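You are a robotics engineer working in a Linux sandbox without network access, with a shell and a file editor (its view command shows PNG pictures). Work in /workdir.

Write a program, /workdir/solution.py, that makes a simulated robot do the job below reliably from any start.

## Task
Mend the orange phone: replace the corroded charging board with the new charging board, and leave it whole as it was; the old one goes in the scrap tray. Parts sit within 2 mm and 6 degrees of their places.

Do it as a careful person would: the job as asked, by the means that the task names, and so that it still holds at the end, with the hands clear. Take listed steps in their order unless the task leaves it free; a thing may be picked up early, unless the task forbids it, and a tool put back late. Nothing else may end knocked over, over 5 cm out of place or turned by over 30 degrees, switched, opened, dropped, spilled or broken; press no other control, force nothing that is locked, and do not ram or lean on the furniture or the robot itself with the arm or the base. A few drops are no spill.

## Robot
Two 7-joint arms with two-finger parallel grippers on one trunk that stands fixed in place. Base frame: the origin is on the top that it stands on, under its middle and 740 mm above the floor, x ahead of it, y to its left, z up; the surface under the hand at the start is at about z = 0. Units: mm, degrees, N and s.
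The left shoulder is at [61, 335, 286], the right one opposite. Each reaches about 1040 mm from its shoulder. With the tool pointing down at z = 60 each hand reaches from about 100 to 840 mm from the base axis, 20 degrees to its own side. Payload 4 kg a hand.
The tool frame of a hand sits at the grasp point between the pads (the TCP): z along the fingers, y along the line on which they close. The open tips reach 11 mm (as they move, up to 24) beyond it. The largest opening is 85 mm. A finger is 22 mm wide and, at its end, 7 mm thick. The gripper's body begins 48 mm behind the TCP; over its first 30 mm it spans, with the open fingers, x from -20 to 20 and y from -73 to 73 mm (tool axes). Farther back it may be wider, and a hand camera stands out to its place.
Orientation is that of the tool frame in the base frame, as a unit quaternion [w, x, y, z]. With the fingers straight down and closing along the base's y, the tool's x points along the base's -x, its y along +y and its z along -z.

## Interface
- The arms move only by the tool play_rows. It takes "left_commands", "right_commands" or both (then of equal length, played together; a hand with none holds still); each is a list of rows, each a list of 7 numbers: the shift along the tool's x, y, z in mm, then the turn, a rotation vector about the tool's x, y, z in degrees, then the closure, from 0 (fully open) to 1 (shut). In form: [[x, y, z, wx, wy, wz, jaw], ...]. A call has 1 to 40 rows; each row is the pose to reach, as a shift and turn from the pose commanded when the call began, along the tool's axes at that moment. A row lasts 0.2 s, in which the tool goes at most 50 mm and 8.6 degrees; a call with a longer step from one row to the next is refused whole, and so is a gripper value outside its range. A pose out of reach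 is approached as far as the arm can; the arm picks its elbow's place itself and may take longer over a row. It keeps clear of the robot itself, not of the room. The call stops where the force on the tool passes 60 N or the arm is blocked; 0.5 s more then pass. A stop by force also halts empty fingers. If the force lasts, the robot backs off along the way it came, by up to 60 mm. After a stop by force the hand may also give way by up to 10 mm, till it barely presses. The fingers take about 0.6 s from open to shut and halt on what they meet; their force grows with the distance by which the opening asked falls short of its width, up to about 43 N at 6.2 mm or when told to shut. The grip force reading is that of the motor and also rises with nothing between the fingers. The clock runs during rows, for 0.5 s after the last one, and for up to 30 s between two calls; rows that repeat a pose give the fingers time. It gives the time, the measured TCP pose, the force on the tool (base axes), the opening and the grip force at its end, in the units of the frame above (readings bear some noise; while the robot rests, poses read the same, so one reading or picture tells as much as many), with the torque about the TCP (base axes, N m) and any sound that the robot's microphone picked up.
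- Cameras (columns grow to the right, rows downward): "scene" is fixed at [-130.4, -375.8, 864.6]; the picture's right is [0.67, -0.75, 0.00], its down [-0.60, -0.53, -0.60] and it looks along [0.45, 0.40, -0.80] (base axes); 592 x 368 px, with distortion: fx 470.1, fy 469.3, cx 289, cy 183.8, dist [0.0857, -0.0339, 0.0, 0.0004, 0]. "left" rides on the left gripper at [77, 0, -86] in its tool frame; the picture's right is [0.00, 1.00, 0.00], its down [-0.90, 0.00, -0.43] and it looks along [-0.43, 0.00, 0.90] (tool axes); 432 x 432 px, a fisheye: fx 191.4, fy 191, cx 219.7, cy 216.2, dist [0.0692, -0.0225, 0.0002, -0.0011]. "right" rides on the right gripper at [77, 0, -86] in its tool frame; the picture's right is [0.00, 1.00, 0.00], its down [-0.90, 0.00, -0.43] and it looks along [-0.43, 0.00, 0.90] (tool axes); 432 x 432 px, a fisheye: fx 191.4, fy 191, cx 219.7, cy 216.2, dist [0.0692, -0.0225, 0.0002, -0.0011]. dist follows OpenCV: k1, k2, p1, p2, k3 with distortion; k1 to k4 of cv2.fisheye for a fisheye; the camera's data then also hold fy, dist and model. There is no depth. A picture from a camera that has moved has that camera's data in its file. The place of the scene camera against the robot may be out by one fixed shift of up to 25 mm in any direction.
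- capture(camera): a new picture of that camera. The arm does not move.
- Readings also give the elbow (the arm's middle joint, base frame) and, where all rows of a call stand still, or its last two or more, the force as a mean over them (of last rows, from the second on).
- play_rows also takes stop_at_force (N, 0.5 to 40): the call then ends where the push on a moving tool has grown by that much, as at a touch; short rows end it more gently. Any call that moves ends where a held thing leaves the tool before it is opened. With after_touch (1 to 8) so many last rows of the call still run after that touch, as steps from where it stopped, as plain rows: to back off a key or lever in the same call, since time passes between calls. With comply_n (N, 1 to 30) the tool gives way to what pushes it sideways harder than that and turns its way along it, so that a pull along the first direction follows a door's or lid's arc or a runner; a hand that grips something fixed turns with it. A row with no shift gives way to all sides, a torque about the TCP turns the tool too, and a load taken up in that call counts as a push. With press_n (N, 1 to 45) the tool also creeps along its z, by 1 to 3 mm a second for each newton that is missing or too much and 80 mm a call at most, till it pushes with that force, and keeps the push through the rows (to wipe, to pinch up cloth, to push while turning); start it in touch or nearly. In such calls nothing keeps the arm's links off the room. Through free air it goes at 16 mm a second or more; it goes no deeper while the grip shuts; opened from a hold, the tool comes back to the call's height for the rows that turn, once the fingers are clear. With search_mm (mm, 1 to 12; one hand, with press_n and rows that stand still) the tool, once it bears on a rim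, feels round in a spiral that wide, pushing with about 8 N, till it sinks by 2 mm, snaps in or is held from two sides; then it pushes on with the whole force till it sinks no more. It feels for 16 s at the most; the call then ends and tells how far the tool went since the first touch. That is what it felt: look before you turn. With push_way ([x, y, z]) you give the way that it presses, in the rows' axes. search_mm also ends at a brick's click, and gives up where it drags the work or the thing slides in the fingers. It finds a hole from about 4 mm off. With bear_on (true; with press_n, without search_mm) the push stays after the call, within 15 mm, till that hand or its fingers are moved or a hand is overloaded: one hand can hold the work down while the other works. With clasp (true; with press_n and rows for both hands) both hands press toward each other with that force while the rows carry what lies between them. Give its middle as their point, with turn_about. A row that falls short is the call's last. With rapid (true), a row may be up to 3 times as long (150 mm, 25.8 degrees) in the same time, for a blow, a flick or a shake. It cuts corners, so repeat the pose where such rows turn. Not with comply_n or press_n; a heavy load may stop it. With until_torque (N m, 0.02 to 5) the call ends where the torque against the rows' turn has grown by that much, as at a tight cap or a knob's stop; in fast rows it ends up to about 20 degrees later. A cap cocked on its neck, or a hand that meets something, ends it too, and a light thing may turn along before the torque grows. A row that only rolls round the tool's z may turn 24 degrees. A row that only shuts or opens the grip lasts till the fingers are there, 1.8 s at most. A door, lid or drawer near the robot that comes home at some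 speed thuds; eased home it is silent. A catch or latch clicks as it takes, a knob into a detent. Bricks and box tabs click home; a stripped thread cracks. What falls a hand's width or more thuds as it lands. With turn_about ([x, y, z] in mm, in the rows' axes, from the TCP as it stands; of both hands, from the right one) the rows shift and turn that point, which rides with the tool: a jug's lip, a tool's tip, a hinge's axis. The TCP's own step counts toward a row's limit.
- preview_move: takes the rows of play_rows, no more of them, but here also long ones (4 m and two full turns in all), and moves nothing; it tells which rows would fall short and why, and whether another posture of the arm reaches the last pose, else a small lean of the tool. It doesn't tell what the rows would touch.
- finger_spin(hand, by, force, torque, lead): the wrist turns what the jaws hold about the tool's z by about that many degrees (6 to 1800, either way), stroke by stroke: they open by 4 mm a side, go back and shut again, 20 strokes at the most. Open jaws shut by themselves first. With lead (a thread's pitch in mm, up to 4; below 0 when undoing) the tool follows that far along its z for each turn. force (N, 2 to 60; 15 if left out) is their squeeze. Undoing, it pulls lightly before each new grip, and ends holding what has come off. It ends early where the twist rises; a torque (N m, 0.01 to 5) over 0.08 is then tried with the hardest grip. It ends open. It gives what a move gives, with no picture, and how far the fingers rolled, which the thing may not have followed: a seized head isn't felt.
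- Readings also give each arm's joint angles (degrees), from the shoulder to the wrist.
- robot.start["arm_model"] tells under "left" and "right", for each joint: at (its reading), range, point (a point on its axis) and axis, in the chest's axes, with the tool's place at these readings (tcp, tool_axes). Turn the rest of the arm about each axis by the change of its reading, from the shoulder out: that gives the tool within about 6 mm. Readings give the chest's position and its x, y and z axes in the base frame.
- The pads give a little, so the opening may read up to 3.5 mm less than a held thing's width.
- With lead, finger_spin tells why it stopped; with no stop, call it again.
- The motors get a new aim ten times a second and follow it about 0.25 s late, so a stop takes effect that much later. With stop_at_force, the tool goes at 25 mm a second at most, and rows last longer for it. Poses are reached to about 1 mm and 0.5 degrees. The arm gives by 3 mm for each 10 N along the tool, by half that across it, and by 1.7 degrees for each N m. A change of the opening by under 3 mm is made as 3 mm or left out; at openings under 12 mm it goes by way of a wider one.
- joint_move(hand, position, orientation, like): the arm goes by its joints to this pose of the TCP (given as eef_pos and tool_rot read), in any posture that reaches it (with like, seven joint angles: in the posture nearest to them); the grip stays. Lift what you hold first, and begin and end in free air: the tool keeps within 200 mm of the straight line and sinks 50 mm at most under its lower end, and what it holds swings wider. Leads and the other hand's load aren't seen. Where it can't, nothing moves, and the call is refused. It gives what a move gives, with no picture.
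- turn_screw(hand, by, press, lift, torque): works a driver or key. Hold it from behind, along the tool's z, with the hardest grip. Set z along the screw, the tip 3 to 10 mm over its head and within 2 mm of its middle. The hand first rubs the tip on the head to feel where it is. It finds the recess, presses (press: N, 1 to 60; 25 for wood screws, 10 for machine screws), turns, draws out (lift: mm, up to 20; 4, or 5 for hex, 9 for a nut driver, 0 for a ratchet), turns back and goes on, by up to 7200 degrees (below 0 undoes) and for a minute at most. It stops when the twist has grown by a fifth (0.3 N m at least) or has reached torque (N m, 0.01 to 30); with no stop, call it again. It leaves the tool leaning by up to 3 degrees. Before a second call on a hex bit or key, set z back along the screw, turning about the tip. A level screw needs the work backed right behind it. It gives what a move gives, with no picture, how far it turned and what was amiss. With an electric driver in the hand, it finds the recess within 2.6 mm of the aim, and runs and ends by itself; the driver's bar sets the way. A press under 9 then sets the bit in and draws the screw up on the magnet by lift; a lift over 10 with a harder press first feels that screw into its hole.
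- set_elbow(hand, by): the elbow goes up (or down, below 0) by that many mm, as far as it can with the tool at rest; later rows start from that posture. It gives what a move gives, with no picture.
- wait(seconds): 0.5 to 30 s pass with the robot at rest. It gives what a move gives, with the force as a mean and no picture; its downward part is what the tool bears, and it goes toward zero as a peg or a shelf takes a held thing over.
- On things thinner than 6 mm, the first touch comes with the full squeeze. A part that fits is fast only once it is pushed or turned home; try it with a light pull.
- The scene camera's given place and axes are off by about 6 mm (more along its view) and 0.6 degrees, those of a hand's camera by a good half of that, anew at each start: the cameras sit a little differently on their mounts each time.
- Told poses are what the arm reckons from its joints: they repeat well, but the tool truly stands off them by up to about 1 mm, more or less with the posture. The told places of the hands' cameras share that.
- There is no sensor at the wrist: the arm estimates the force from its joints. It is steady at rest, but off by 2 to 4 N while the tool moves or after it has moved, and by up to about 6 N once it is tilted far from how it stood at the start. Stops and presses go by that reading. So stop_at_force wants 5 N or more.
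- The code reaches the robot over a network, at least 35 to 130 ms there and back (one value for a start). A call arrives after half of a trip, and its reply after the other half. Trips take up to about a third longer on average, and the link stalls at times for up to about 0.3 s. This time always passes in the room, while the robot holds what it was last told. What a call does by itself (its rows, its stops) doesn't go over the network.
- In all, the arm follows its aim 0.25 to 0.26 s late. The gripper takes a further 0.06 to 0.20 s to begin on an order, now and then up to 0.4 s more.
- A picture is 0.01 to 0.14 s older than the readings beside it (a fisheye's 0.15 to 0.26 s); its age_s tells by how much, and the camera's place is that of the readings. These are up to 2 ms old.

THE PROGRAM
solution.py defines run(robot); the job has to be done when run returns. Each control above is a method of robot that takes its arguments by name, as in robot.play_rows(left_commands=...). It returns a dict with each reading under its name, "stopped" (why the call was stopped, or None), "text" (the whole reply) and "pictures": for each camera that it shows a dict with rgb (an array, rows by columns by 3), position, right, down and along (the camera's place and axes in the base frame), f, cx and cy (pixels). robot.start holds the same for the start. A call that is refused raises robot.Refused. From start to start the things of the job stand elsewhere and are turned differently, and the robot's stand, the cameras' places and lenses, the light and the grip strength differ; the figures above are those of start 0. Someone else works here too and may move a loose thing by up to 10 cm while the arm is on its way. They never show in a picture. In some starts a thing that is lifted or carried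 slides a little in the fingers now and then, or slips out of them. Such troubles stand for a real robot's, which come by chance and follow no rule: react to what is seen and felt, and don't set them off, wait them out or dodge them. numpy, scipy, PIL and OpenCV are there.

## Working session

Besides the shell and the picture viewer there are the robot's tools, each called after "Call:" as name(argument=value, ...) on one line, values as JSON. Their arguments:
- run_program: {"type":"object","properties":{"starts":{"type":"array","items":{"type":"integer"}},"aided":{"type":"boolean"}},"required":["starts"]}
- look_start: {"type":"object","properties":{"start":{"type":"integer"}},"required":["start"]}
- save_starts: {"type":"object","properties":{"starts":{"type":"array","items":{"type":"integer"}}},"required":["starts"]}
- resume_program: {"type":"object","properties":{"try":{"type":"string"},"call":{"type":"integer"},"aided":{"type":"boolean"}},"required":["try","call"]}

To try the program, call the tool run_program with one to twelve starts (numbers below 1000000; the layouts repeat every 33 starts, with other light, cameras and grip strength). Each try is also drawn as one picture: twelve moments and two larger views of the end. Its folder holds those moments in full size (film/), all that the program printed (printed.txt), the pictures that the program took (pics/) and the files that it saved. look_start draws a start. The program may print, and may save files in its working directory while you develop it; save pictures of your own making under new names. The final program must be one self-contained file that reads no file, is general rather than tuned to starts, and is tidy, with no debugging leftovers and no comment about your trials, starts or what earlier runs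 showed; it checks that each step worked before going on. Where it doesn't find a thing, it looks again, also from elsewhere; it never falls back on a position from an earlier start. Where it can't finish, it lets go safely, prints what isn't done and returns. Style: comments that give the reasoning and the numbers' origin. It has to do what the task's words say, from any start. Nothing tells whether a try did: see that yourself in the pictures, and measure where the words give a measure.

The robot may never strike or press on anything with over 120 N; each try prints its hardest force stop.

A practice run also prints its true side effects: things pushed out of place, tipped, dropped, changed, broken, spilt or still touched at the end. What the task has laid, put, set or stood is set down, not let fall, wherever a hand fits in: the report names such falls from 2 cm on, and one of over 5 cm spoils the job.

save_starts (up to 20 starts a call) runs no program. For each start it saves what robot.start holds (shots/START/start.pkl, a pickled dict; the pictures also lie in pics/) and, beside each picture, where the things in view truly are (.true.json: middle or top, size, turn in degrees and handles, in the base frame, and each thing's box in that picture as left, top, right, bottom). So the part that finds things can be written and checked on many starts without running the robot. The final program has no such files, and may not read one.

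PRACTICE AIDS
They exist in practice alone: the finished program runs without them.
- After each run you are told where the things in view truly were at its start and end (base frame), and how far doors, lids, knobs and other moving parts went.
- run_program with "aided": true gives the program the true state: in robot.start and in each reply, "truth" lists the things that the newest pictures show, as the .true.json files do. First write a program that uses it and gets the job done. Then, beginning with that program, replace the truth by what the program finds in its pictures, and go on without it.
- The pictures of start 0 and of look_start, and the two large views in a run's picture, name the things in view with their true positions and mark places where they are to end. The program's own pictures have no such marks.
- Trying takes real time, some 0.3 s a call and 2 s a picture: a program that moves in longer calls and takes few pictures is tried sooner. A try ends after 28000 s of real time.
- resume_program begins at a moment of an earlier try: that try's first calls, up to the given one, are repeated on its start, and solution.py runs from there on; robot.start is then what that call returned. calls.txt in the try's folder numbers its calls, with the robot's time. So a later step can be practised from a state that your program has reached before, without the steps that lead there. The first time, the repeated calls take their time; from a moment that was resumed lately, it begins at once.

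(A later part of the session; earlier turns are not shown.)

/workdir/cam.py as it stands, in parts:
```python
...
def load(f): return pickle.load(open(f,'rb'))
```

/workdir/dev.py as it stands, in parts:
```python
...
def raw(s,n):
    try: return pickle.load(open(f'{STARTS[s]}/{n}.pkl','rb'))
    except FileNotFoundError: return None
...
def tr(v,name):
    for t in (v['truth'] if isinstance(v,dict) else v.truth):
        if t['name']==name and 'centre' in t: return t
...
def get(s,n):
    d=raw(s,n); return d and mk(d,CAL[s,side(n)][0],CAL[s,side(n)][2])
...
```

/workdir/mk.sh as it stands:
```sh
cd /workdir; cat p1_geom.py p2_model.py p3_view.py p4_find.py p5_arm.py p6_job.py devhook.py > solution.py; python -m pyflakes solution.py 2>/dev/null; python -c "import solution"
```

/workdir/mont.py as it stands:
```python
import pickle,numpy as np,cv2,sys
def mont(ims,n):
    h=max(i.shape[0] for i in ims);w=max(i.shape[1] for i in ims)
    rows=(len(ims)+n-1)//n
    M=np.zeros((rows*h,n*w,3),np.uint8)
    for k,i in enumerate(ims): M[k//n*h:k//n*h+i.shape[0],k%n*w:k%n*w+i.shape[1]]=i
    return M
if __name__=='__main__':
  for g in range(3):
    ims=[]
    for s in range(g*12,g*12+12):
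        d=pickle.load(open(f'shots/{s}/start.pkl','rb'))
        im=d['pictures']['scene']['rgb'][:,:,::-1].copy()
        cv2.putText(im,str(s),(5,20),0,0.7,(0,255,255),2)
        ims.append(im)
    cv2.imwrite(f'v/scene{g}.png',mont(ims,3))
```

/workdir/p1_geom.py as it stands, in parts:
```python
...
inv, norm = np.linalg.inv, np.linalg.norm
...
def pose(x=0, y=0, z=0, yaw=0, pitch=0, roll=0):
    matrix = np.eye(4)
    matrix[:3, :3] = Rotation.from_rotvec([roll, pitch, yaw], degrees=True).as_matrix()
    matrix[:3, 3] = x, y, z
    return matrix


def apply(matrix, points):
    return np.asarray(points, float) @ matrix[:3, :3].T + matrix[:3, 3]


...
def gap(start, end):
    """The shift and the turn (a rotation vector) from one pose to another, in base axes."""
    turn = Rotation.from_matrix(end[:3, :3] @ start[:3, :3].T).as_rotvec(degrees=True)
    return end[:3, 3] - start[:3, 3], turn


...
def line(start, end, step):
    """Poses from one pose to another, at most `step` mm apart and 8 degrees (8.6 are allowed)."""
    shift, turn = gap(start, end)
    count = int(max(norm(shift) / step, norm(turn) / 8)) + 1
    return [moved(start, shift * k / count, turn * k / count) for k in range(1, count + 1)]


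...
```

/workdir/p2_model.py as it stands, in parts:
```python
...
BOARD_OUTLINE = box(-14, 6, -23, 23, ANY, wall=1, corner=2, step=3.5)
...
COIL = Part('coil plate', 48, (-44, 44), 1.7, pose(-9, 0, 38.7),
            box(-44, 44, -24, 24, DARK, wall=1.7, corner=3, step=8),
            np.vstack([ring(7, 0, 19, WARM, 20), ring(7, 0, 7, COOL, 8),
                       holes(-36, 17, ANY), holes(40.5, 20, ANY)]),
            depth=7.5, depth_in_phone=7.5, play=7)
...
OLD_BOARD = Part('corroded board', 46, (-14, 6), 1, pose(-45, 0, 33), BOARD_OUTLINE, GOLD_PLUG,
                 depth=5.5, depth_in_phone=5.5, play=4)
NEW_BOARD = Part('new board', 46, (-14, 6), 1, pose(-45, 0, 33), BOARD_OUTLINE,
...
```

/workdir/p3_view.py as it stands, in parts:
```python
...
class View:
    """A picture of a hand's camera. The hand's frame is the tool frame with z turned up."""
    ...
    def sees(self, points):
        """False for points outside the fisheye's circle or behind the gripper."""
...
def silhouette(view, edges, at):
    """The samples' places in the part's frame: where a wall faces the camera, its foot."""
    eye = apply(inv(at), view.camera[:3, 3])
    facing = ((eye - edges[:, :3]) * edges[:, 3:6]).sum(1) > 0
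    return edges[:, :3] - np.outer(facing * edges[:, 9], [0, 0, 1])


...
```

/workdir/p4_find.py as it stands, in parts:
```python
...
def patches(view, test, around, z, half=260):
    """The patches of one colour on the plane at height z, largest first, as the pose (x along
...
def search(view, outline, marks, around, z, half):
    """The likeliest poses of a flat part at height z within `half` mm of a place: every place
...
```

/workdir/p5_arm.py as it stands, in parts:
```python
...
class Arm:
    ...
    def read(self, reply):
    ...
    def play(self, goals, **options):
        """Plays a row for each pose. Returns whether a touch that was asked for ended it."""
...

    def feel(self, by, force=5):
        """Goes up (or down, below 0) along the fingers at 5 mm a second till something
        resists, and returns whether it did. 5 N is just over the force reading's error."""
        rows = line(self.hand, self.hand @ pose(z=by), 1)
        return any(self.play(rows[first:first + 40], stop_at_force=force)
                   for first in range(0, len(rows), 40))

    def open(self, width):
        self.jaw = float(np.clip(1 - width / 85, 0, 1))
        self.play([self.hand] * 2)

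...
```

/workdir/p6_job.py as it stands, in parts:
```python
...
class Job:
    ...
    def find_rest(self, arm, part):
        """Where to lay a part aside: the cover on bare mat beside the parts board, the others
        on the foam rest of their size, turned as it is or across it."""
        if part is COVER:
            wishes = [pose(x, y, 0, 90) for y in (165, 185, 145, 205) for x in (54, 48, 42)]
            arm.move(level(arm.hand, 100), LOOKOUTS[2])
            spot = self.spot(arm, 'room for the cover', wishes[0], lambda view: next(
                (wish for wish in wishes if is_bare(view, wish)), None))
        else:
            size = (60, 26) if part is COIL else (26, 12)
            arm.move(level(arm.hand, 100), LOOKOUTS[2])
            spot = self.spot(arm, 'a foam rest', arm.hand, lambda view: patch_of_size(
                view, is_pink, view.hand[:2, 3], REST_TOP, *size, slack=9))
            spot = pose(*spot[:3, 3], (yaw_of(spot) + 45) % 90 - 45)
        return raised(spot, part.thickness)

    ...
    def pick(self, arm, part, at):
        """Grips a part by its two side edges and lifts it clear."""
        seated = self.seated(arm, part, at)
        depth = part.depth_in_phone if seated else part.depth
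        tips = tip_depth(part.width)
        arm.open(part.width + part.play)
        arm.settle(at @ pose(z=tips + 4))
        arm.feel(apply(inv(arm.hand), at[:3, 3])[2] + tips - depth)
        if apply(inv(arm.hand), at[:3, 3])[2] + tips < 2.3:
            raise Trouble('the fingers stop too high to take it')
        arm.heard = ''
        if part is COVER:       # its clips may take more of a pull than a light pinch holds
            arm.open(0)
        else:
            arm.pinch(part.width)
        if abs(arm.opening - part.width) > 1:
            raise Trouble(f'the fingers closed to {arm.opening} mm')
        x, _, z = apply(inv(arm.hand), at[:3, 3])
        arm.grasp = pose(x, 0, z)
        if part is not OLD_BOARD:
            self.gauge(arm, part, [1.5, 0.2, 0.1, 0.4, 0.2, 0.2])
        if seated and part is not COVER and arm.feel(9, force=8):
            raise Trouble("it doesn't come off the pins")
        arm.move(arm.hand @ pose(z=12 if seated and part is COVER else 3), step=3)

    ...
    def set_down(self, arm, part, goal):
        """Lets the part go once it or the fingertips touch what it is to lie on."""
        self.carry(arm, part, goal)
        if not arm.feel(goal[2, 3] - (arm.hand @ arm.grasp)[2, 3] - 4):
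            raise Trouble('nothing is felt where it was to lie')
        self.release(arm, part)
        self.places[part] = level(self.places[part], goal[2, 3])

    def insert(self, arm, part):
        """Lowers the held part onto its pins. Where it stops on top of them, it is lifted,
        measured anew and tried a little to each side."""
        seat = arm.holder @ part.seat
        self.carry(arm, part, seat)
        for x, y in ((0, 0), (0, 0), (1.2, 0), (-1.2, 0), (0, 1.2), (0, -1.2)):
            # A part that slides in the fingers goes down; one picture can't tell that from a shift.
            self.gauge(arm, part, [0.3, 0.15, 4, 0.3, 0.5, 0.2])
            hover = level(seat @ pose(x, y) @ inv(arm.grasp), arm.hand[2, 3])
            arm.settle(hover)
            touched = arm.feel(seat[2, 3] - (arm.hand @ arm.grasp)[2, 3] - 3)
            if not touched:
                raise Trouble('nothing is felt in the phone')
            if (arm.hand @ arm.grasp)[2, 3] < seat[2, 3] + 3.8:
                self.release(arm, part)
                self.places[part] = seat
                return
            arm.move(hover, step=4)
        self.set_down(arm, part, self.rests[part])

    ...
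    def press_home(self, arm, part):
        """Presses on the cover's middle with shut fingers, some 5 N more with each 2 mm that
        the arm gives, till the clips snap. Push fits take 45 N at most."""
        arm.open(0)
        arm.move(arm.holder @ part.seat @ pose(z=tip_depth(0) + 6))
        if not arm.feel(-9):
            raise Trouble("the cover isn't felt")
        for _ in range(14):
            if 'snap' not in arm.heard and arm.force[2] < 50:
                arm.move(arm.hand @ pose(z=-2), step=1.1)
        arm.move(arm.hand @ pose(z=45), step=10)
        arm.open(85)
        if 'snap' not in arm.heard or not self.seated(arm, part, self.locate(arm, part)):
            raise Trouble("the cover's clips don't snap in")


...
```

```bash
cd /workdir && cat > dv.py <<'E'
import pickle,glob,sys
exec(''.join(open(f).read() for f in ['p1_geom.py','p2_model.py','p3_view.py','p4_find.py','p5_arm.py','p6_job.py']))
np.set_printoptions(precision=1,suppress=True,linewidth=170)
from mont import mont
def V(run,n):
    f=glob.glob(f'runs/{run}*/{n:03}_*.pkl')[0] if isinstance(n,int) else n
    d=pickle.load(open(f,'rb')); v=View(d['pic'],d['hand'],d['w'],d['mount'],d['balance']); v.d=d; return v
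def six(T): return np.r_[T[:3,3],Rotation.from_matrix(T[:3,:3]).as_rotvec(degrees=True)[::-1]]
def plan(v,at,half,sc): return np.ascontiguousarray(v.plan(at,half,sc)[0][::-1,::-1,::-1].clip(0,255).astype(np.uint8))
def draw(v,edges,at,half=35,sc=6):
    im=plan(v,at,half,sc)
    P=apply(at,silhouette(v,edges,at)); ok=v.sees(P); e=apply(inv(at),v.camera[:3,3]); Q=apply(inv(at),P); Q=e+(Q-e)*(e[2]/(e[2]-Q[:,2]))[:,None]
    for q,k in zip(Q,ok): cv2.circle(im,(int(round((half-q[1])*sc)),int(round((half-q[0])*sc))),1,(0,255,0) if k else (0,0,255),-1)
    return im
E
ls runs/019_start3/*.pkl | xargs -n1 basename | tr '\n' ' '; python - <<'E'
from dv import *
for n in (11,15):
    v=V('019',n); print([(six(at)[[0,1,3]],round(a,1),round(b,1)) for at,a,b in patches(v,is_pink,v.hand[:2,3],13)])
v=V('019',11)
cv2.imwrite('v/a.png',mont([plan(v,pose(177,145,13),90,3),plan(V('019',18),pose(160,180,13),60,4.5)],2))
E
```

```text
001_survey.pkl 002_spot.pkl 003_survey.pkl 004_survey.pkl 005_survey.pkl 006_spot.pkl 007_confirm.pkl 008_confirm.pkl 009_gauge.pkl 010_confirm.pkl 011_spot.pkl 012_confirm.pkl 013_gauge.pkl 014_confirm.pkl 015_spot.pkl 016_confirm.pkl 017_gauge.pkl 018_confirm.pkl 019_survey.pkl 020_survey.pkl 021_survey.pkl 022_spot.pkl 023_confirm.pkl 024_spot.pkl 025_spot.pkl 026_confirm.pkl 027_spot.pkl 028_examine.pkl 029_examine.pkl 030_spot.pkl 031_examine.pkl 032_examine.pkl 033_gauge.pkl 034_gauge.pkl 035_confirm.pkl 036_confirm.pkl 037_gauge.pkl 038_gauge.pkl 039_confirm.pkl 040_confirm.pkl 041_gauge.pkl 042_gauge.pkl 043_confirm.pkl 044_confirm.pkl 045_gauge.pkl 046_gauge.pkl 047_confirm.pkl 048_confirm.pkl [(array([177.7, 109.9,   0. ]), 61.0, 30.0), (array([207.2, 189.4, -90. ]), 27.0, 14.0), (array([148.7, 189.4, -90. ]), 27.0, 11.0)]
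[(array([207.3, 189.4, -90. ]), 28.0, 14.0), (array([147.8, 188.9, -90. ]), 27.0, 11.0)]
```

View /workdir/v/a.png

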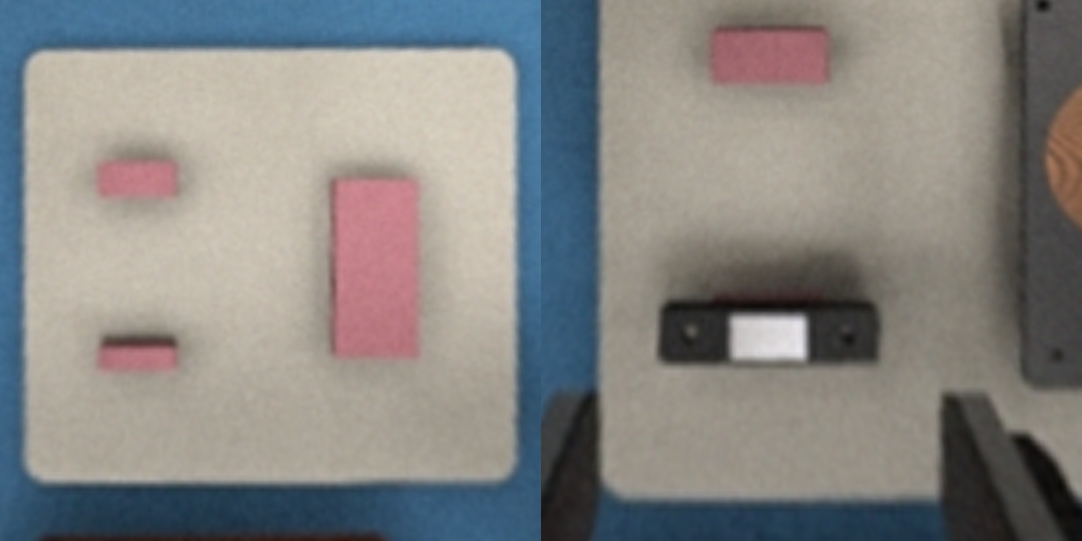

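```bash
cd /workdir && python - <<'E'
s=open('p5_arm.py').read()
i=s.index('    def feel('); j=s.index('    def open(')
s=s[:i]+'''    def feel(self, by):
        """Goes up (or down, below 0) along the fingers at 5 mm a second, and returns whether
        something holds it back. The force reading errs by up to 6 N in free air, so a stop
        is set at 7 N and counts only if a second push gets no farther."""
        goal = self.hand @ pose(z=by)
        for _ in range(2 + int(abs(by)) // 40):
            rows = line(self.hand, goal, 1)
            if not self.play(rows[:40], stop_at_force=7) and len(rows) <= 40:
                break
        return norm(gap(self.hand, goal)[0]) > 2.5

'''+s[j:]
open('p5_arm.py','w').write(s)
s=open('p6_job.py').read()
s=s.replace("arm.feel(9, force=8)","arm.feel(9)").replace("(60, 26) if part is COIL else (26, 12)","(60, 28) if part is COIL else (26, 13.5)")
s=s.replace("(arm.hand @ arm.grasp)[2, 3] - 4)","(arm.hand @ arm.grasp)[2, 3] - 6)").replace("(arm.hand @ arm.grasp)[2, 3] - 3)","(arm.hand @ arm.grasp)[2, 3] - 6)").replace("arm.feel(-9)","arm.feel(-12)")
open('p6_job.py','w').write(s)
s=open('p2_model.py').read()
s=s.replace("depth=5.5, depth_in_phone=5.5","depth=5.5, depth_in_phone=4.2")
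open('p2_model.py','w').write(s)
E
cat > rep.py <<'E'
import glob,sys,re,numpy as np
def nums(t): return [float(x) for x in re.findall(r'-?\d+\.?\d*',t)]
for d in sorted(glob.glob(f'runs/{sys.argv[1]}_*')):
    L=[l.rstrip() for l in open(d+'/printed.txt') if l.strip()]; out=[]; cur=''
    for l in L:
        m=re.match(r'\[\d+ \d+\] (.*)',l)
        if not m:
            if 'is mended' not in l: out.append(l[:170])
            continue
        b=m[1].strip()
        if b.startswith('PICK'): cur=b[5:16]
        if b.startswith(('confirm','gauge')):
            sc=float(b.split('score')[1].split()[0]); v=np.abs(nums(b.split(' d ')[1]))
            if sc<0.66 or v[:2].max()>1.6 or v[2]>1.9 or v[3:].max()>2.5: out.append(l+' '+cur)
        if b.startswith('examine') and (b.endswith('None') or 'new' not in b): out.append(l)
        if b.startswith('LOC') and 'seat' in b and np.abs(nums(b.split('seat')[1])[:2]).max()>1.15: out.append(l)
        if b.startswith('HEARD') and not re.search('pop|snap',b): out.append(l)
    print('==',d[5:],'OK' if any('is mended' in l for l in L) else 'FAIL',L[-1]); 
    for o in out[:int(sys.argv[2]) if len(sys.argv)>2 else 14]: print('   ',re.sub(r'\s+',' ',o))
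E
sh mk.sh
```

```text
(no output)
```

Call:
run_program(starts=[0,1,2,4,5,6,7,8,9,10,11,12], aided=true)

```text
start 0: the program ran to its end; ended at 414 s after 238 calls; force stops 0; side effects: none; picture: runs/021_start0/film.png
truly, at the start (base frame, mm): new charging board middle [61.0, -123.0, 15.0], turned -82.0 degrees; phone body middle [187.0, 10.0, 31.0], turned -90.0 degrees; orange back cover middle [187.0, 10.0, 34.0], turned -90.0 degrees; scrap tray top [241.0, -125.0, 4.0], turned 31.0 degrees; leaflet middle [437.0, 94.0, 133.0], turned -91.0 degrees; scrap tray middle [241.0, -125.0, 12.0], turned 31.0 degrees; parts board middle [177.0, 195.0, 7.0], turned -90.0 degrees
truly, at the end (base frame, mm): rugged phone battery middle [184.0, 10.0, 32.0], turned -90.0 degrees; new charging board middle [138.0, 10.0, 34.0], turned -90.0 degrees; loudspeaker box middle [142.0, 10.0, 35.0], turned -90.0 degrees; coil plate middle [178.0, 10.0, 38.0], turned -90.0 degrees; phone body middle [187.0, 10.0, 31.0], turned -90.0 degrees; orange back cover middle [187.0, 10.0, 34.0], turned -90.0 degrees; corroded charging board middle [222.0, -157.0, 6.0], turned -54.0 degrees; scrap tray top [241.0, -125.0, 4.0], turned 31.0 degrees; leaflet middle [437.0, 94.0, 133.0], turned -91.0 degrees; scrap tray middle [241.0, -125.0, 12.0], turned 31.0 degrees; parts board middle [177.0, 195.0, 7.0], turned -90.0 degrees

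start 1: the program ran to its end; ended at 394 s after 222 calls; force stops 0; side effects: none; picture: runs/021_start1/film.png
truly, at the start (base frame, mm): new charging board middle [40.0, -163.0, 15.0], turned -119.0 degrees; phone body middle [187.0, -40.0, 31.0], turned -90.0 degrees; orange back cover middle [187.0, -40.0, 34.0], turned -90.0 degrees; scrap tray top [237.0, -215.0, 4.0], turned -90.0 degrees; leaflet middle [449.0, -48.0, 133.0], turned -78.0 degrees; scrap tray middle [237.0, -215.0, 12.0], turned -90.0 degrees
truly, at the end (base frame, mm): rugged phone battery middle [184.0, -40.0, 32.0], turned -90.0 degrees; new charging board middle [138.0, -40.0, 34.0], turned -90.0 degrees; loudspeaker box middle [142.0, -39.0, 35.0], turned -90.0 degrees; coil plate middle [178.0, -40.0, 38.0], turned -90.0 degrees; phone body middle [187.0, -40.0, 31.0], turned -90.0 degrees; orange back cover middle [187.0, -40.0, 34.0], turned -90.0 degrees; corroded charging board middle [234.0, -214.0, 6.0], turned -90.0 degrees; scrap tray top [237.0, -215.0, 4.0], turned -90.0 degrees; scrap tray middle [237.0, -215.0, 12.0], turned -90.0 degrees; leaflet middle [449.0, -48.0, 133.0], turned -78.0 degrees; parts board middle [177.0, 145.0, 7.0], turned -90.0 degrees

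start 2: the program ran to its end; ended at 290 s after 166 calls; force stops 0; side effects: none; picture: runs/021_start2/film.png
truly, at the start (base frame, mm): new charging board middle [118.0, -176.0, 15.0], turned -83.0 degrees; phone body middle [187.0, -40.0, 31.0], turned -90.0 degrees; orange back cover middle [187.0, -40.0, 34.0], turned -90.0 degrees; scrap tray top [237.0, -215.0, 4.0], turned -90.0 degrees; leaflet middle [474.0, -70.0, 133.0], turned -89.0 degrees; scrap tray middle [237.0, -215.0, 12.0], turned -90.0 degrees
truly, at the end (base frame, mm): rugged phone battery middle [184.0, -40.0, 32.0], turned -90.0 degrees; new charging board middle [118.0, -176.0, 15.0], turned -83.0 degrees; loudspeaker box middle [208.0, 189.0, 15.0], turned -90.0 degrees; coil plate middle [178.0, 112.0, 14.0], turned -90.0 degrees; phone body middle [187.0, -40.0, 31.0], turned -90.0 degrees; orange back cover middle [54.0, 165.0, 6.0], turned 1.0 degrees; corroded charging board middle [181.0, -118.0, 2.0], turned -175.0 degrees; scrap tray top [237.0, -215.0, 4.0], turned -90.0 degrees; leaflet middle [474.0, -70.0, 133.0], turned -89.0 degrees; scrap tray middle [237.0, -215.0, 12.0], turned -90.0 degrees; parts board middle [177.0, 145.0, 7.0], turned -90.0 degrees; parts board middle [118.0, -176.0, 7.0], turned -83.0 degrees

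start 4: the program ran to its end; ended at 402 s after 225 calls; force stops 0; side effects: none; picture: runs/021_start4/film.png
truly, at the start (base frame, mm): new charging board middle [82.0, -173.0, 15.0], turned -94.0 degrees; phone body middle [187.0, -40.0, 31.0], turned -90.0 degrees; orange back cover middle [187.0, -40.0, 34.0], turned -90.0 degrees; scrap tray top [237.0, -215.0, 4.0], turned -90.0 degrees; leaflet middle [432.0, -110.0, 133.0], turned -93.0 degrees; parts board middle [177.0, 145.0, 7.0], turned -90.0 degrees; scrap tray middle [237.0, -215.0, 12.0], turned -90.0 degrees
truly, at the end (base frame, mm): rugged phone battery middle [184.0, -40.0, 32.0], turned -90.0 degrees; new charging board middle [138.0, -40.0, 34.0], turned -90.0 degrees; loudspeaker box middle [142.0, -40.0, 35.0], turned -90.0 degrees; coil plate middle [177.0, -40.0, 38.0], turned -90.0 degrees; phone body middle [187.0, -40.0, 31.0], turned -90.0 degrees; orange back cover middle [187.0, -40.0, 34.0], turned -90.0 degrees; corroded charging board middle [233.0, -214.0, 6.0], turned -90.0 degrees; scrap tray top [237.0, -215.0, 4.0], turned -90.0 degrees; leaflet middle [432.0, -110.0, 133.0], turned -93.0 degrees; scrap tray middle [237.0, -215.0, 12.0], turned -90.0 degrees; parts board middle [177.0, 145.0, 7.0], turned -90.0 degrees

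start 5: the program ran to its end; ended at 373 s after 212 calls; force stops 0; side effects: none; picture: runs/021_start5/film.png
truly, at the start (base frame, mm): new charging board middle [59.0, -208.0, 15.0], turned -109.0 degrees; phone body middle [187.0, -40.0, 31.0], turned -90.0 degrees; orange back cover middle [187.0, -40.0, 34.0], turned -90.0 degrees; scrap tray top [237.0, -215.0, 4.0], turned -90.0 degrees; leaflet middle [471.0, -124.0, 133.0], turned -101.0 degrees; scrap tray middle [237.0, -215.0, 12.0], turned -90.0 degrees
truly, at the end (base frame, mm): rugged phone battery middle [184.0, -40.0, 32.0], turned -90.0 degrees; new charging board middle [138.0, -40.0, 34.0], turned -90.0 degrees; loudspeaker box middle [142.0, -40.0, 35.0], turned -90.0 degrees; coil plate middle [177.0, -40.0, 38.0], turned -90.0 degrees; phone body middle [187.0, -40.0, 31.0], turned -90.0 degrees; orange back cover middle [187.0, -40.0, 34.0], turned -90.0 degrees; corroded charging board middle [235.0, -214.0, 6.0], turned -90.0 degrees; scrap tray top [237.0, -215.0, 4.0], turned -90.0 degrees; leaflet middle [471.0, -124.0, 133.0], turned -101.0 degrees; scrap tray middle [237.0, -215.0, 12.0], turned -90.0 degrees; parts board middle [177.0, 145.0, 7.0], turned -90.0 degrees

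start 6: the program ran to its end; ended at 424 s after 239 calls; force stops 0; side effects: none; picture: runs/021_start6/film.png
truly, at the start (base frame, mm): new charging board middle [77.0, -185.0, 15.0], turned -77.0 degrees; phone body middle [187.0, -40.0, 31.0], turned -90.0 degrees; orange back cover middle [187.0, -40.0, 34.0], turned -90.0 degrees; scrap tray top [237.0, -215.0, 4.0], turned -90.0 degrees; leaflet middle [450.0, -150.0, 133.0], turned -74.0 degrees; scrap tray middle [237.0, -215.0, 12.0], turned -90.0 degrees
truly, at the end (base frame, mm): rugged phone battery middle [184.0, -40.0, 32.0], turned -90.0 degrees; new charging board middle [139.0, -40.0, 34.0], turned -90.0 degrees; loudspeaker box middle [143.0, -40.0, 35.0], turned -90.0 degrees; coil plate middle [178.0, -39.0, 38.0], turned -90.0 degrees; phone body middle [187.0, -40.0, 31.0], turned -90.0 degrees; orange back cover middle [187.0, -40.0, 34.0], turned -90.0 degrees; corroded charging board middle [234.0, -214.0, 6.0], turned -90.0 degrees; scrap tray top [237.0, -215.0, 4.0], turned -90.0 degrees; leaflet middle [450.0, -150.0, 133.0], turned -74.0 degrees; scrap tray middle [237.0, -215.0, 12.0], turned -90.0 degrees; parts board middle [177.0, 145.0, 7.0], turned -90.0 degrees

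start 7: the program ran to its end; ended at 417 s after 233 calls; force stops 0; side effects: none; picture: runs/021_start7/film.png
truly, at the start (base frame, mm): new charging board middle [49.0, -167.0, 15.0], turned -90.0 degrees; phone body middle [187.0, -40.0, 31.0], turned -90.0 degrees; orange back cover middle [187.0, -40.0, 34.0], turned -90.0 degrees; scrap tray top [224.0, -170.0, 4.0], turned 102.0 degrees; leaflet middle [466.0, -113.0, 133.0], turned -73.0 degrees
truly, at the end (base frame, mm): rugged phone battery middle [184.0, -40.0, 32.0], turned -90.0 degrees; new charging board middle [139.0, -40.0, 34.0], turned -90.0 degrees; loudspeaker box middle [142.0, -40.0, 35.0], turned -90.0 degrees; coil plate middle [178.0, -40.0, 38.0], turned -90.0 degrees; phone body middle [187.0, -40.0, 31.0], turned -90.0 degrees; orange back cover middle [187.0, -40.0, 34.0], turned -90.0 degrees; corroded charging board middle [221.0, -168.0, 6.0], turned -90.0 degrees; scrap tray top [224.0, -170.0, 4.0], turned 102.0 degrees; leaflet middle [466.0, -113.0, 133.0], turned -73.0 degrees; scrap tray middle [224.0, -170.0, 12.0], turned 102.0 degrees; parts board middle [177.0, 145.0, 7.0], turned -90.0 degrees

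start 8: the program ran to its end; ended at 385 s after 221 calls; force stops 0; side effects: none; picture: runs/021_start8/film.png
truly, at the start (base frame, mm): new charging board middle [99.0, -193.0, 15.0], turned -99.0 degrees; phone body middle [187.0, -40.0, 31.0], turned -90.0 degrees; orange back cover middle [187.0, -40.0, 34.0], turned -90.0 degrees; scrap tray top [237.0, -215.0, 4.0], turned -90.0 degrees; leaflet middle [474.0, -77.0, 133.0], turned -92.0 degrees; scrap tray middle [237.0, -215.0, 12.0], turned -90.0 degrees
truly, at the end (base frame, mm): rugged phone battery middle [184.0, -40.0, 32.0], turned -90.0 degrees; new charging board middle [138.0, -40.0, 34.0], turned -90.0 degrees; loudspeaker box middle [142.0, -39.0, 35.0], turned -90.0 degrees; coil plate middle [177.0, -41.0, 38.0], turned -90.0 degrees; phone body middle [187.0, -40.0, 31.0], turned -90.0 degrees; orange back cover middle [187.0, -40.0, 34.0], turned -90.0 degrees; corroded charging board middle [235.0, -215.0, 6.0], turned -90.0 degrees; scrap tray top [237.0, -215.0, 4.0], turned -90.0 degrees; leaflet middle [474.0, -77.0, 133.0], turned -92.0 degrees; scrap tray middle [237.0, -215.0, 12.0], turned -90.0 degrees; parts board middle [177.0, 145.0, 7.0], turned -90.0 degrees

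start 9: the program ran to its end; ended at 393 s after 220 calls; force stops 0; side effects: none; picture: runs/021_start9/film.png
truly, at the start (base frame, mm): new charging board middle [80.0, -191.0, 15.0], turned -110.0 degrees; phone body middle [187.0, -40.0, 31.0], turned -90.0 degrees; orange back cover middle [187.0, -40.0, 34.0], turned -90.0 degrees; scrap tray top [237.0, -215.0, 4.0], turned -90.0 degrees; leaflet middle [476.0, -60.0, 133.0], turned -99.0 degrees; scrap tray middle [237.0, -215.0, 12.0], turned -90.0 degrees
truly, at the end (base frame, mm): rugged phone battery middle [184.0, -40.0, 32.0], turned -90.0 degrees; new charging board middle [138.0, -40.0, 34.0], turned -90.0 degrees; loudspeaker box middle [142.0, -39.0, 35.0], turned -90.0 degrees; coil plate middle [177.0, -40.0, 38.0], turned -90.0 degrees; phone body middle [187.0, -40.0, 31.0], turned -90.0 degrees; orange back cover middle [187.0, -40.0, 34.0], turned -90.0 degrees; corroded charging board middle [234.0, -214.0, 6.0], turned -90.0 degrees; scrap tray top [237.0, -215.0, 4.0], turned -90.0 degrees; scrap tray middle [237.0, -215.0, 12.0], turned -90.0 degrees; leaflet middle [476.0, -60.0, 133.0], turned -99.0 degrees; parts board middle [177.0, 145.0, 7.0], turned -90.0 degrees

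start 10: the program ran to its end; ended at 373 s after 206 calls; force stops 0; side effects: none; picture: runs/021_start10/film.png
truly, at the start (base frame, mm): new charging board middle [87.0, -158.0, 15.0], turned -90.0 degrees; phone body middle [187.0, 10.0, 31.0], turned -90.0 degrees; orange back cover middle [187.0, 10.0, 34.0], turned -90.0 degrees; scrap tray top [245.0, -115.0, 4.0], turned 157.0 degrees; leaflet middle [482.0, -3.0, 133.0], turned -98.0 degrees; scrap tray middle [245.0, -115.0, 12.0], turned 157.0 degrees; parts board middle [177.0, 195.0, 7.0], turned -90.0 degrees
truly, at the end (base frame, mm): rugged phone battery middle [184.0, 10.0, 32.0], turned -90.0 degrees; new charging board middle [138.0, 10.0, 34.0], turned -90.0 degrees; loudspeaker box middle [142.0, 10.0, 35.0], turned -90.0 degrees; coil plate middle [178.0, 10.0, 38.0], turned -89.0 degrees; phone body middle [187.0, 10.0, 31.0], turned -90.0 degrees; orange back cover middle [187.0, 10.0, 34.0], turned -90.0 degrees; corroded charging board middle [242.0, -115.0, 6.0], turned -90.0 degrees; scrap tray top [245.0, -115.0, 4.0], turned 157.0 degrees; parts board middle [177.0, 195.0, 7.0], turned -90.0 degrees; scrap tray middle [245.0, -115.0, 12.0], turned 157.0 degrees; leaflet middle [482.0, -3.0, 133.0], turned -98.0 degrees

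start 11: the program ran to its end; ended at 218 s after 119 calls; force stops 0; side effects: none; picture: runs/021_start11/film.png
truly, at the start (base frame, mm): new charging board middle [135.0, -167.0, 15.0], turned -89.0 degrees; phone body middle [187.0, -40.0, 31.0], turned -90.0 degrees; orange back cover middle [187.0, -40.0, 34.0], turned -90.0 degrees; scrap tray top [237.0, -215.0, 4.0], turned -90.0 degrees; leaflet middle [466.0, -135.0, 133.0], turned -97.0 degrees; scrap tray middle [237.0, -215.0, 12.0], turned -90.0 degrees
truly, at the end (base frame, mm): rugged phone battery middle [184.0, -40.0, 32.0], turned -90.0 degrees; new charging board middle [135.0, -167.0, 15.0], turned -89.0 degrees; loudspeaker box middle [208.0, 190.0, 16.0], turned -90.0 degrees; coil plate middle [179.0, 111.0, 14.0], turned -90.0 degrees; phone body middle [187.0, -40.0, 31.0], turned -90.0 degrees; orange back cover middle [54.0, 165.0, 6.0], turned 0.0 degrees; corroded charging board middle [204.0, 190.0, 15.0], turned -90.0 degrees; scrap tray top [237.0, -215.0, 4.0], turned -90.0 degrees; leaflet middle [466.0, -135.0, 133.0], turned -97.0 degrees; scrap tray middle [237.0, -215.0, 12.0], turned -90.0 degrees; parts board middle [177.0, 145.0, 7.0], turned -90.0 degrees; parts board middle [135.0, -167.0, 7.0], turned -89.0 degrees

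start 12: the program ran to its end; ended at 250 s after 141 calls; force stops 0; side effects: mend board is still touched; picture: runs/021_start12/film.png
truly, at the start (base frame, mm): new charging board middle [47.0, -138.0, 15.0], turned -104.0 degrees; phone body middle [187.0, 10.0, 31.0], turned -90.0 degrees; orange back cover middle [187.0, 10.0, 34.0], turned -90.0 degrees; scrap tray top [247.0, -109.0, 4.0], turned -161.0 degrees; leaflet middle [481.0, -110.0, 133.0], turned -92.0 degrees; scrap tray middle [247.0, -109.0, 12.0], turned -161.0 degrees; parts board middle [177.0, 195.0, 7.0], turned -90.0 degrees
truly, at the end (base frame, mm): rugged phone battery middle [184.0, 10.0, 32.0], turned -90.0 degrees; new charging board middle [47.0, -138.0, 18.0], turned -104.0 degrees; coil plate middle [177.0, 161.0, 14.0], turned -90.0 degrees; phone body middle [187.0, 10.0, 31.0], turned -90.0 degrees; orange back cover middle [53.0, 165.0, 6.0], turned 0.0 degrees; corroded charging board middle [243.0, -111.0, 6.0], turned -90.0 degrees; scrap tray top [247.0, -109.0, 4.0], turned -161.0 degrees; parts board middle [47.0, -138.0, 7.0], turned -104.0 degrees; scrap tray middle [247.0, -109.0, 12.0], turned -161.0 degrees; leaflet middle [481.0, -110.0, 133.0], turned -92.0 degrees; parts board middle [177.0, 195.0, 7.0], turned -90.0 degrees
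```

```bash
cd /workdir; python rep.py 021
```

```text
== 021_start0 OK [238 414] END
    corroded board: stopped in row 15 (left hand): the held thing left the tool; the commanded pose is now the measured one
    [112 196] confirm #25 score 0.22 d [-0. 0.1 0. -0.9 0. 0. ] corroded bo
    [117 201] examine #28 corroded board [ 223.3 -154.9 3.3 35.2 -5.1 3.1] [ 224.3 -155.1 5.2 34.9 -5.1 2.7]
    [122 211] examine #31 new board [ 218. -159.5 4.7 -142.7 -2.5 8.8] None
    [128 225] examine #34 new board [ 220.8 -162. 2.3 -144.9 1.5 -1.7] None
== 021_start1 OK [222 394] END
    [176 316] gauge #38 score 0.62 d [-0.4 0. 0.1 -0.4 0.1 -0.1] loudspeaker
== 021_start10 OK [206 373] END
    [109 200] examine #28 new board [ 235.1 -115.3 2.3 -177.3 -5.2 9.4] None
== 021_start11 FAIL [119 218] END
    [95 176] confirm #22 score 0.00 d [ 0. 0. 0. -0. 0. 0.] loudspeaker
    [100 181] examine #25 corroded board [ 147.9 -154.3 27. -0.4 -2.6 -0.3] None
    [108 193] examine #29 corroded board [ 142.2 -172.5 9.1 -21.7 5.3 4.1] None
    Stopped: corroded board can't be found. Not done: scrap the corroded board, put in the new board, put back the loudspeaker box, put back the coil plate, put back the back
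== 021_start12 FAIL [141 250] END
    [128 228] examine #29 new board [ 239.2 -111. 7.9 -178.1 -5.1 15.9] None
    Traceback (most recent call last):
     File "solution.py", line 975, in run
     try: _run(_Robot(robot))
     ~~~~^^^^^^^^^^^^^^^
     File "solution.py", line 923, in run
     step(arm, part)
     ~~~~^^^^^^^^^^^
     File "solution.py", line 890, in put_in
     self.bring(arm, part, lambda at: self.seated(arm, part, at), deliver)
     ~~~~~~~~~~^^^^^^^^^^^^^^^^^^^^^^^^^^^^^^^^^^^^^^^^^^^^^^^^^^^^^^^^^^^
     File "solution.py", line 859, in bring
     deliver(at)
     ~~~~~~~^^^^
== 021_start2 FAIL [166 290] END
    corroded board: stopped in row 11 (left hand): the held thing left the tool; the commanded pose is now the measured one
    [99 190] confirm #23 score 0.30 d [ 1.1 -3. -0. -4.1 -0. -0. ] corroded bo
    [104 195] examine #26 corroded board [ 183.3 -123.3 4.4 -84.1 -4. -4.2] [ 181.9 -122.5 1. -84.8 0. 0. ]
    corroded board: the fingers stop too high to take it
    corroded board: the fingers stop too high to take it
    corroded board: the fingers stop too high to take it
    corroded board: the fingers stop too high to take it
    corroded board: the fingers stop too high to take it
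    corroded board: the fingers stop too high to take it
    Stopped: the fingers stop too high to take it. Not done: scrap the corroded board, put in the new board, put back the loudspeaker box, put back the coil plate, put back t
== 021_start4 OK [225 402] END
    [115 218] examine #28 new board [ 228.2 -213.8 3.5 -178.9 -3.3 -2.6] None
== 021_start5 OK [212 373] END
== 021_start6 OK [239 424] END
== 021_start7 OK [233 417] END
    [112 211] confirm #25 score 0.67 d [-0.9 1.7 -0. 2.3 -0. 0. ] corroded bo
    [117 221] examine #28 new board [ 217.5 -167.4 6.1 -175.7 -5. 14.3] None
== 021_start8 OK [221 385] END
== 021_start9 OK [220 393] END
    [121 219] examine #28 new board [ 229.5 -213.8 6. -176. -9.2 10.5] None
    [167 306] LOC loudspeaker box [142.7 -38.4 36.6 -0.2 0. 0. ] seat [ 0.7 1.3 0. -0.2]
```

```bash
cd /workdir && grep -v '^$' runs/021_start12/printed.txt | tail -12 | cut -c1-160; echo; grep -v '^$' runs/021_start11/printed.txt | grep -A9 'REST loud' | cut -c1-160; echo; for s in 0 2; do grep -v '^$' runs/021_start$s/printed.txt | grep -A6 'LOC corroded' | head -7| cut -c1-160; done; grep -h 'PICK loud' runs/021*/printed.txt | awk 'NR%1==0{print $NF}' | tr '\n' ' '; ls runs/021_start11/*.pkl | xargs -n1 basename | tr '\n' ' '
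```

```text
       [-13.4,   2.5,   3. ,  -1. ,   0. ,   0. ,   0.6,   0.6,   0.6,   0. ],
       [ -7.4,  -2.5,   3. ,   1. ,   0. ,   0. ,   0.6,   0.6,   0.6,   0. ],
       [ -7.4,  -0.8,   3. ,   1. ,   0. ,   0. ,   0.6,   0.6,   0.6,   0. ],
       [ -7.4,   0.8,   3. ,   1. ,   0. ,   0. ,   0.6,   0.6,   0.6,   0. ],
       [ -7.4,   2.5,   3. ,   1. ,   0. ,   0. ,   0.6,   0.6,   0.6,   0. ],
       [-12.1,  -3.8,   3. ,   0. ,  -1. ,   0. ,   0.6,   0.6,   0.6,   0. ],
       [-10.4,  -3.8,   3. ,   0. ,  -1. ,   0. ,   0.6,   0.6,   0.6,   0. ],
       [ -8.7,  -3.8,   3. ,   0. ,  -1. ,   0. ,   0.6,   0.6,   0.6,   0. ],
       [-12.1,   3.8,   3. ,   0. ,   1. ,   0. ,   0.6,   0.6,   0.6,   0. ],
       [-10.4,   3.8,   3. ,   0. ,   1. ,   0. ,   0.6,   0.6,   0.6,   0. ],
       [ -8.7,   3.8,   3. ,   0. ,   1. ,   0. ,   0.6,   0.6,   0.6,   0. ]]), depth=5.5, depth_in_phone=4.2, play=4)
[141 250] END

[60 115] REST loudspeaker box [207.7 190.3  17.    0. ]
[62 118]    confirm #15 score 1.00 d [-0.8 -0.4  0.  -0.   0.   0. ]
[62 118] LOC loudspeaker box [141.7 -40.4  36.8   0.1   0.    0. ] seat [-0.8 -0.4  0.  -0. ]
[67 124]    feel -7.5 False [141.5 -40.3  54.    0.2] F [ 0.7 -1.5 -0.4]
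[71 127]    gauge #16 score 1.00 d [ 0.7  0.1  0.   0.   0.1 -0. ]
[72 130]    feel 9.0 False [141.8 -40.5  63.3   0.2] F [-0.1 -1.6 -2. ]
[73 131] PICK loudspeaker box [  0.2   0.1 -17.5   0.    0.1  -0. ] w 47.9 depth 3.7
[76 143]    feel -16.1 True [208.7 189.8  35.5  -0.3] F [ 0.   1.8 -0.2]
[80 146]    confirm #17 score 0.91 d [-0.9  0.   0.   0.1  0.   0. ]
[80 146] LOC loudspeaker box [208.1 189.9  17.   -0.2   0.    0. ]  

[95 169] LOC corroded board [142.4  10.2  33.    0.2   0.    0. ] seat [ 0.1  0.4 -0.   0.1]
[99 175]    feel -7.8 False [142.8  10.5  50.6   0.2] F [-0.7  0.3  0.5]
[102 180]    feel 9.0 False [142.5  10.3  60.2   0.2] F [-0.3  0.7 -1.6]
[103 181] PICK corroded board [ -0.3   0.  -18.3   0.    0.    0. ] w 46.1 depth 3.2
[107 188] TRAY [ 241.9 -125.    24.    31.5]
corroded board: stopped in row 15 (left hand): the held thing left the tool; the commanded pose is now the measured one
[112 196]    confirm #25 score 0.22 d [-0.   0.1  0.  -0.9  0.   0. ]
[86 171] LOC corroded board [141.7 -40.5  32.9   0.1   0.   -0. ] seat [-0.5 -0.5  0.   0. ]
[90 178]    feel -8.1 False [141.3 -40.7  50.4   0. ] F [-2.  -1.6  0. ]
[93 182]    feel 9.0 False [141.5 -40.2  58.7   0.5] F [-1.1 -1.9 -1.7]
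[94 184] PICK corroded board [  0.2   0.  -18.2   0.    0.    0. ] w 46.0 depth 3.3
corroded board: stopped in row 11 (left hand): the held thing left the tool; the commanded pose is now the measured one
[99 190]    confirm #23 score 0.30 d [ 1.1 -3.  -0.  -4.1 -0.  -0. ]
[104 195]    examine #26 corroded board [ 183.3 -123.3    4.4  -84.1   -4.    -4.2] [ 181.9 -122.5    1.   -84.8    0.     0. ]
3.3 6.3 4.0 6.1 3.4 6.0 3.7 4.3 3.6 3.4 5.6 3.7 6.9 3.6 6.4 3.7 5.9 3.6 7.0 3.5 6.2 001_survey.pkl 002_spot.pkl 003_survey.pkl 004_survey.pkl 005_survey.pkl 006_spot.pkl 007_confirm.pkl 008_gauge.pkl 009_confirm.pkl 010_spot.pkl 011_confirm.pkl 012_gauge.pkl 013_confirm.pkl 014_spot.pkl 015_confirm.pkl 016_gauge.pkl 017_confirm.pkl 018_survey.pkl 019_survey.pkl 020_survey.pkl 021_spot.pkl 022_confirm.pkl 023_spot.pkl 024_examine.pkl 025_examine.pkl 026_spot.pkl 027_spot.pkl 028_examine.pkl 029_examine.pkl 030_spot.pkl 031_spot.pkl 032_spot.pkl 
```

```bash
cd /workdir && grep -v '^$' runs/021_start12/printed.txt | grep -A5 'examine #29' | cut -c1-160; python - <<'E'
from dv import *
ims=[]
for n,at in [(15,pose(142,-40,36)),(16,pose(142,-40,36)),(17,pose(208,190,16))]:
    v=V('021_start11',n); ims.append(plan(v,at,36,7))
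    print([(t['name'][:9],t['centre'],t['foot_top_z']) for t in v.d['truth'] if t['name'][:4] in('loud','corr') and 'centre' in t])
for n in (32,33):
    v=V('021_start12',n); ims.append(plan(v,pose(47,-138,14),36,7))
ims.append(plan(V('021_start2',26),pose(181,-118,1),36,7))
cv2.imwrite('v/a.png',mont(ims,3))
E
```

```text
[128 228]    examine #29 new board [ 239.2 -111.     7.9 -178.1   -5.1   15.9] None
[134 240]    examine #32 new board [  51.1 -139.    15.   -12.3   -3.9   -2.8] [  52.5 -139.4   17.   -14.3   -5.3    2. ]
[134 240] LOC new board [  52.5 -139.4   17.   -14.3   -5.3    2. ]  
[137 246]    feel -9.6 False [  51.1 -139.5   32.1  -14.4] F [-1.1 -0.5  2.2]
[140 248]    gauge #33 score 0.86 d [ 0.4 -0.2  0.  -0.   0.  -0. ]
[141 250] PICK new board [  0.   -0.2 -15.7  -0.    0.   -0. ] w 46.0 depth 5.8
[('loudspeak', [142.0, -40.0, 35.0], [33.0, 37.0]), ('corroded ', [138.0, -40.0, 34.0], [32.0, 36.0])]
[('loudspeak', [142.0, -39.0, 35.0], [33.0, 37.0]), ('corroded ', [138.0, -40.0, 34.0], [31.0, 36.0])]
[('loudspeak', [208.0, 190.0, 16.0], [14.0, 18.0]), ('corroded ', [204.0, 190.0, 15.0], [13.0, 17.0])]
```

View /workdir/v/a.png

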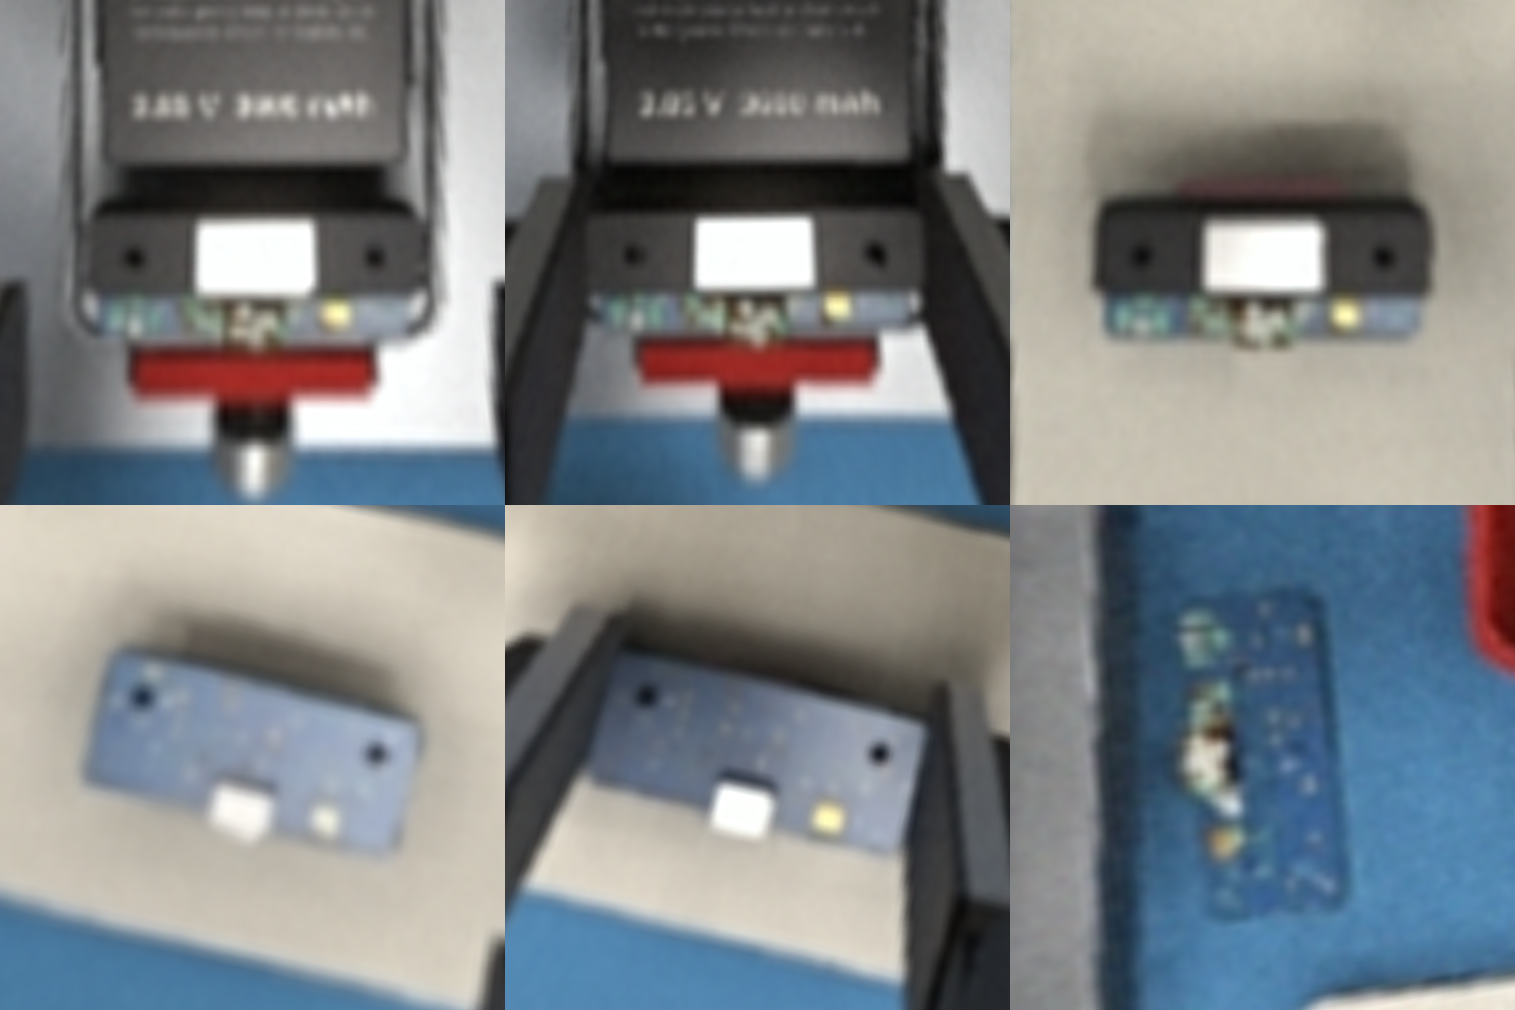

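```bash
cd /workdir && cat > slides.py <<'E'
import glob,sys,re,numpy as np
def nums(t): return [float(x) for x in re.findall(r'-?\d+\.?\d*',t)]
print('part z at contact - nominal:  cover coil spk old new spk coil cover | press')
for d in sorted(glob.glob(f'runs/{sys.argv[1]}_*')):
    g=None; r=[]; last=None
    for l in open(d+'/printed.txt'):
        if 'PICK' in l: g=nums(l.split('PICK')[1])[2]
        if 'feel' in l and 'True' in l:
            z=nums(l.split('True')[1])[2]
            if g is not None: r.append(z+g); g=None
            last=z
        if 'left the tool' in l: r.append(np.nan); g=None
    nom=[12,14.7,17,7.3,35.3,37,38.7,41.2]
    print(f'{d[9:]:10}',' '.join(f'{a-b:5.1f}' for a,b in zip(r,nom)),'|',round(last-24.1-41.2,1))
E
python slides.py 021; python - <<'E'
from dev import *
import os
fs=[f for f in ['old_held','tray','new_far','new_view'] if raw(2,f)]
print(fs)
v=get(2,'new_far'); t=tr(v,'corroded charging board'); print(t)
cv2.imwrite('v/a.png',np.hstack([draw(get(2,n),BOARD_OUTLINE[:1],pose(*t['centre'][:2],10),45,5) for n in fs[-2:]]))
E
```

```text
part z at contact - nominal:  cover coil spk old new spk coil cover | press
start0      -0.5   0.2  -0.1   nan  -0.3  -0.3   0.2   0.3 | 0.1
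start1       0.3   0.0   0.6   0.0  -0.1   0.0   0.0   0.0 | 0.4
start10      0.0   0.6   0.5  -0.5  -0.9  -1.0  -0.3   0.0 | 0.4
start11     -0.2  -0.2   1.0 | -29.8
start12     -0.4   0.1   0.1   0.3 | -39.4
start2      -0.6  -0.3   0.2   nan | -44.0
start4       0.0   0.1   0.2   0.3  -0.6  -0.3   0.3   0.2 | 0.3
start5       0.2   0.3   0.5   0.2  -0.7  -0.2  -0.2   0.1 | 0.3
start6       0.3   0.4   0.9   0.9  -0.2  -0.4  -0.1  -0.4 | 0.5
start7      -0.6  -0.1  -0.3   0.2  -0.3  -0.3  -0.2   0.5 | 0.2
start8      -0.4  -0.1   0.0   0.1  -0.5  -0.3   0.4   0.1 | -0.1
start9      -0.3  -0.4  -0.2   0.1   0.4  -0.7   0.0   0.1 | 0.1
['old_held', 'tray', 'new_far', 'new_view']
{'name': 'corroded charging board', 'centre': [123.0, -184.0, 13.0], 'size': [46.0, 20.0, 4.0], 'yaw': -98.0, 'tilt': 180, 'foot_top_z': [11.0, 15.0]}
```

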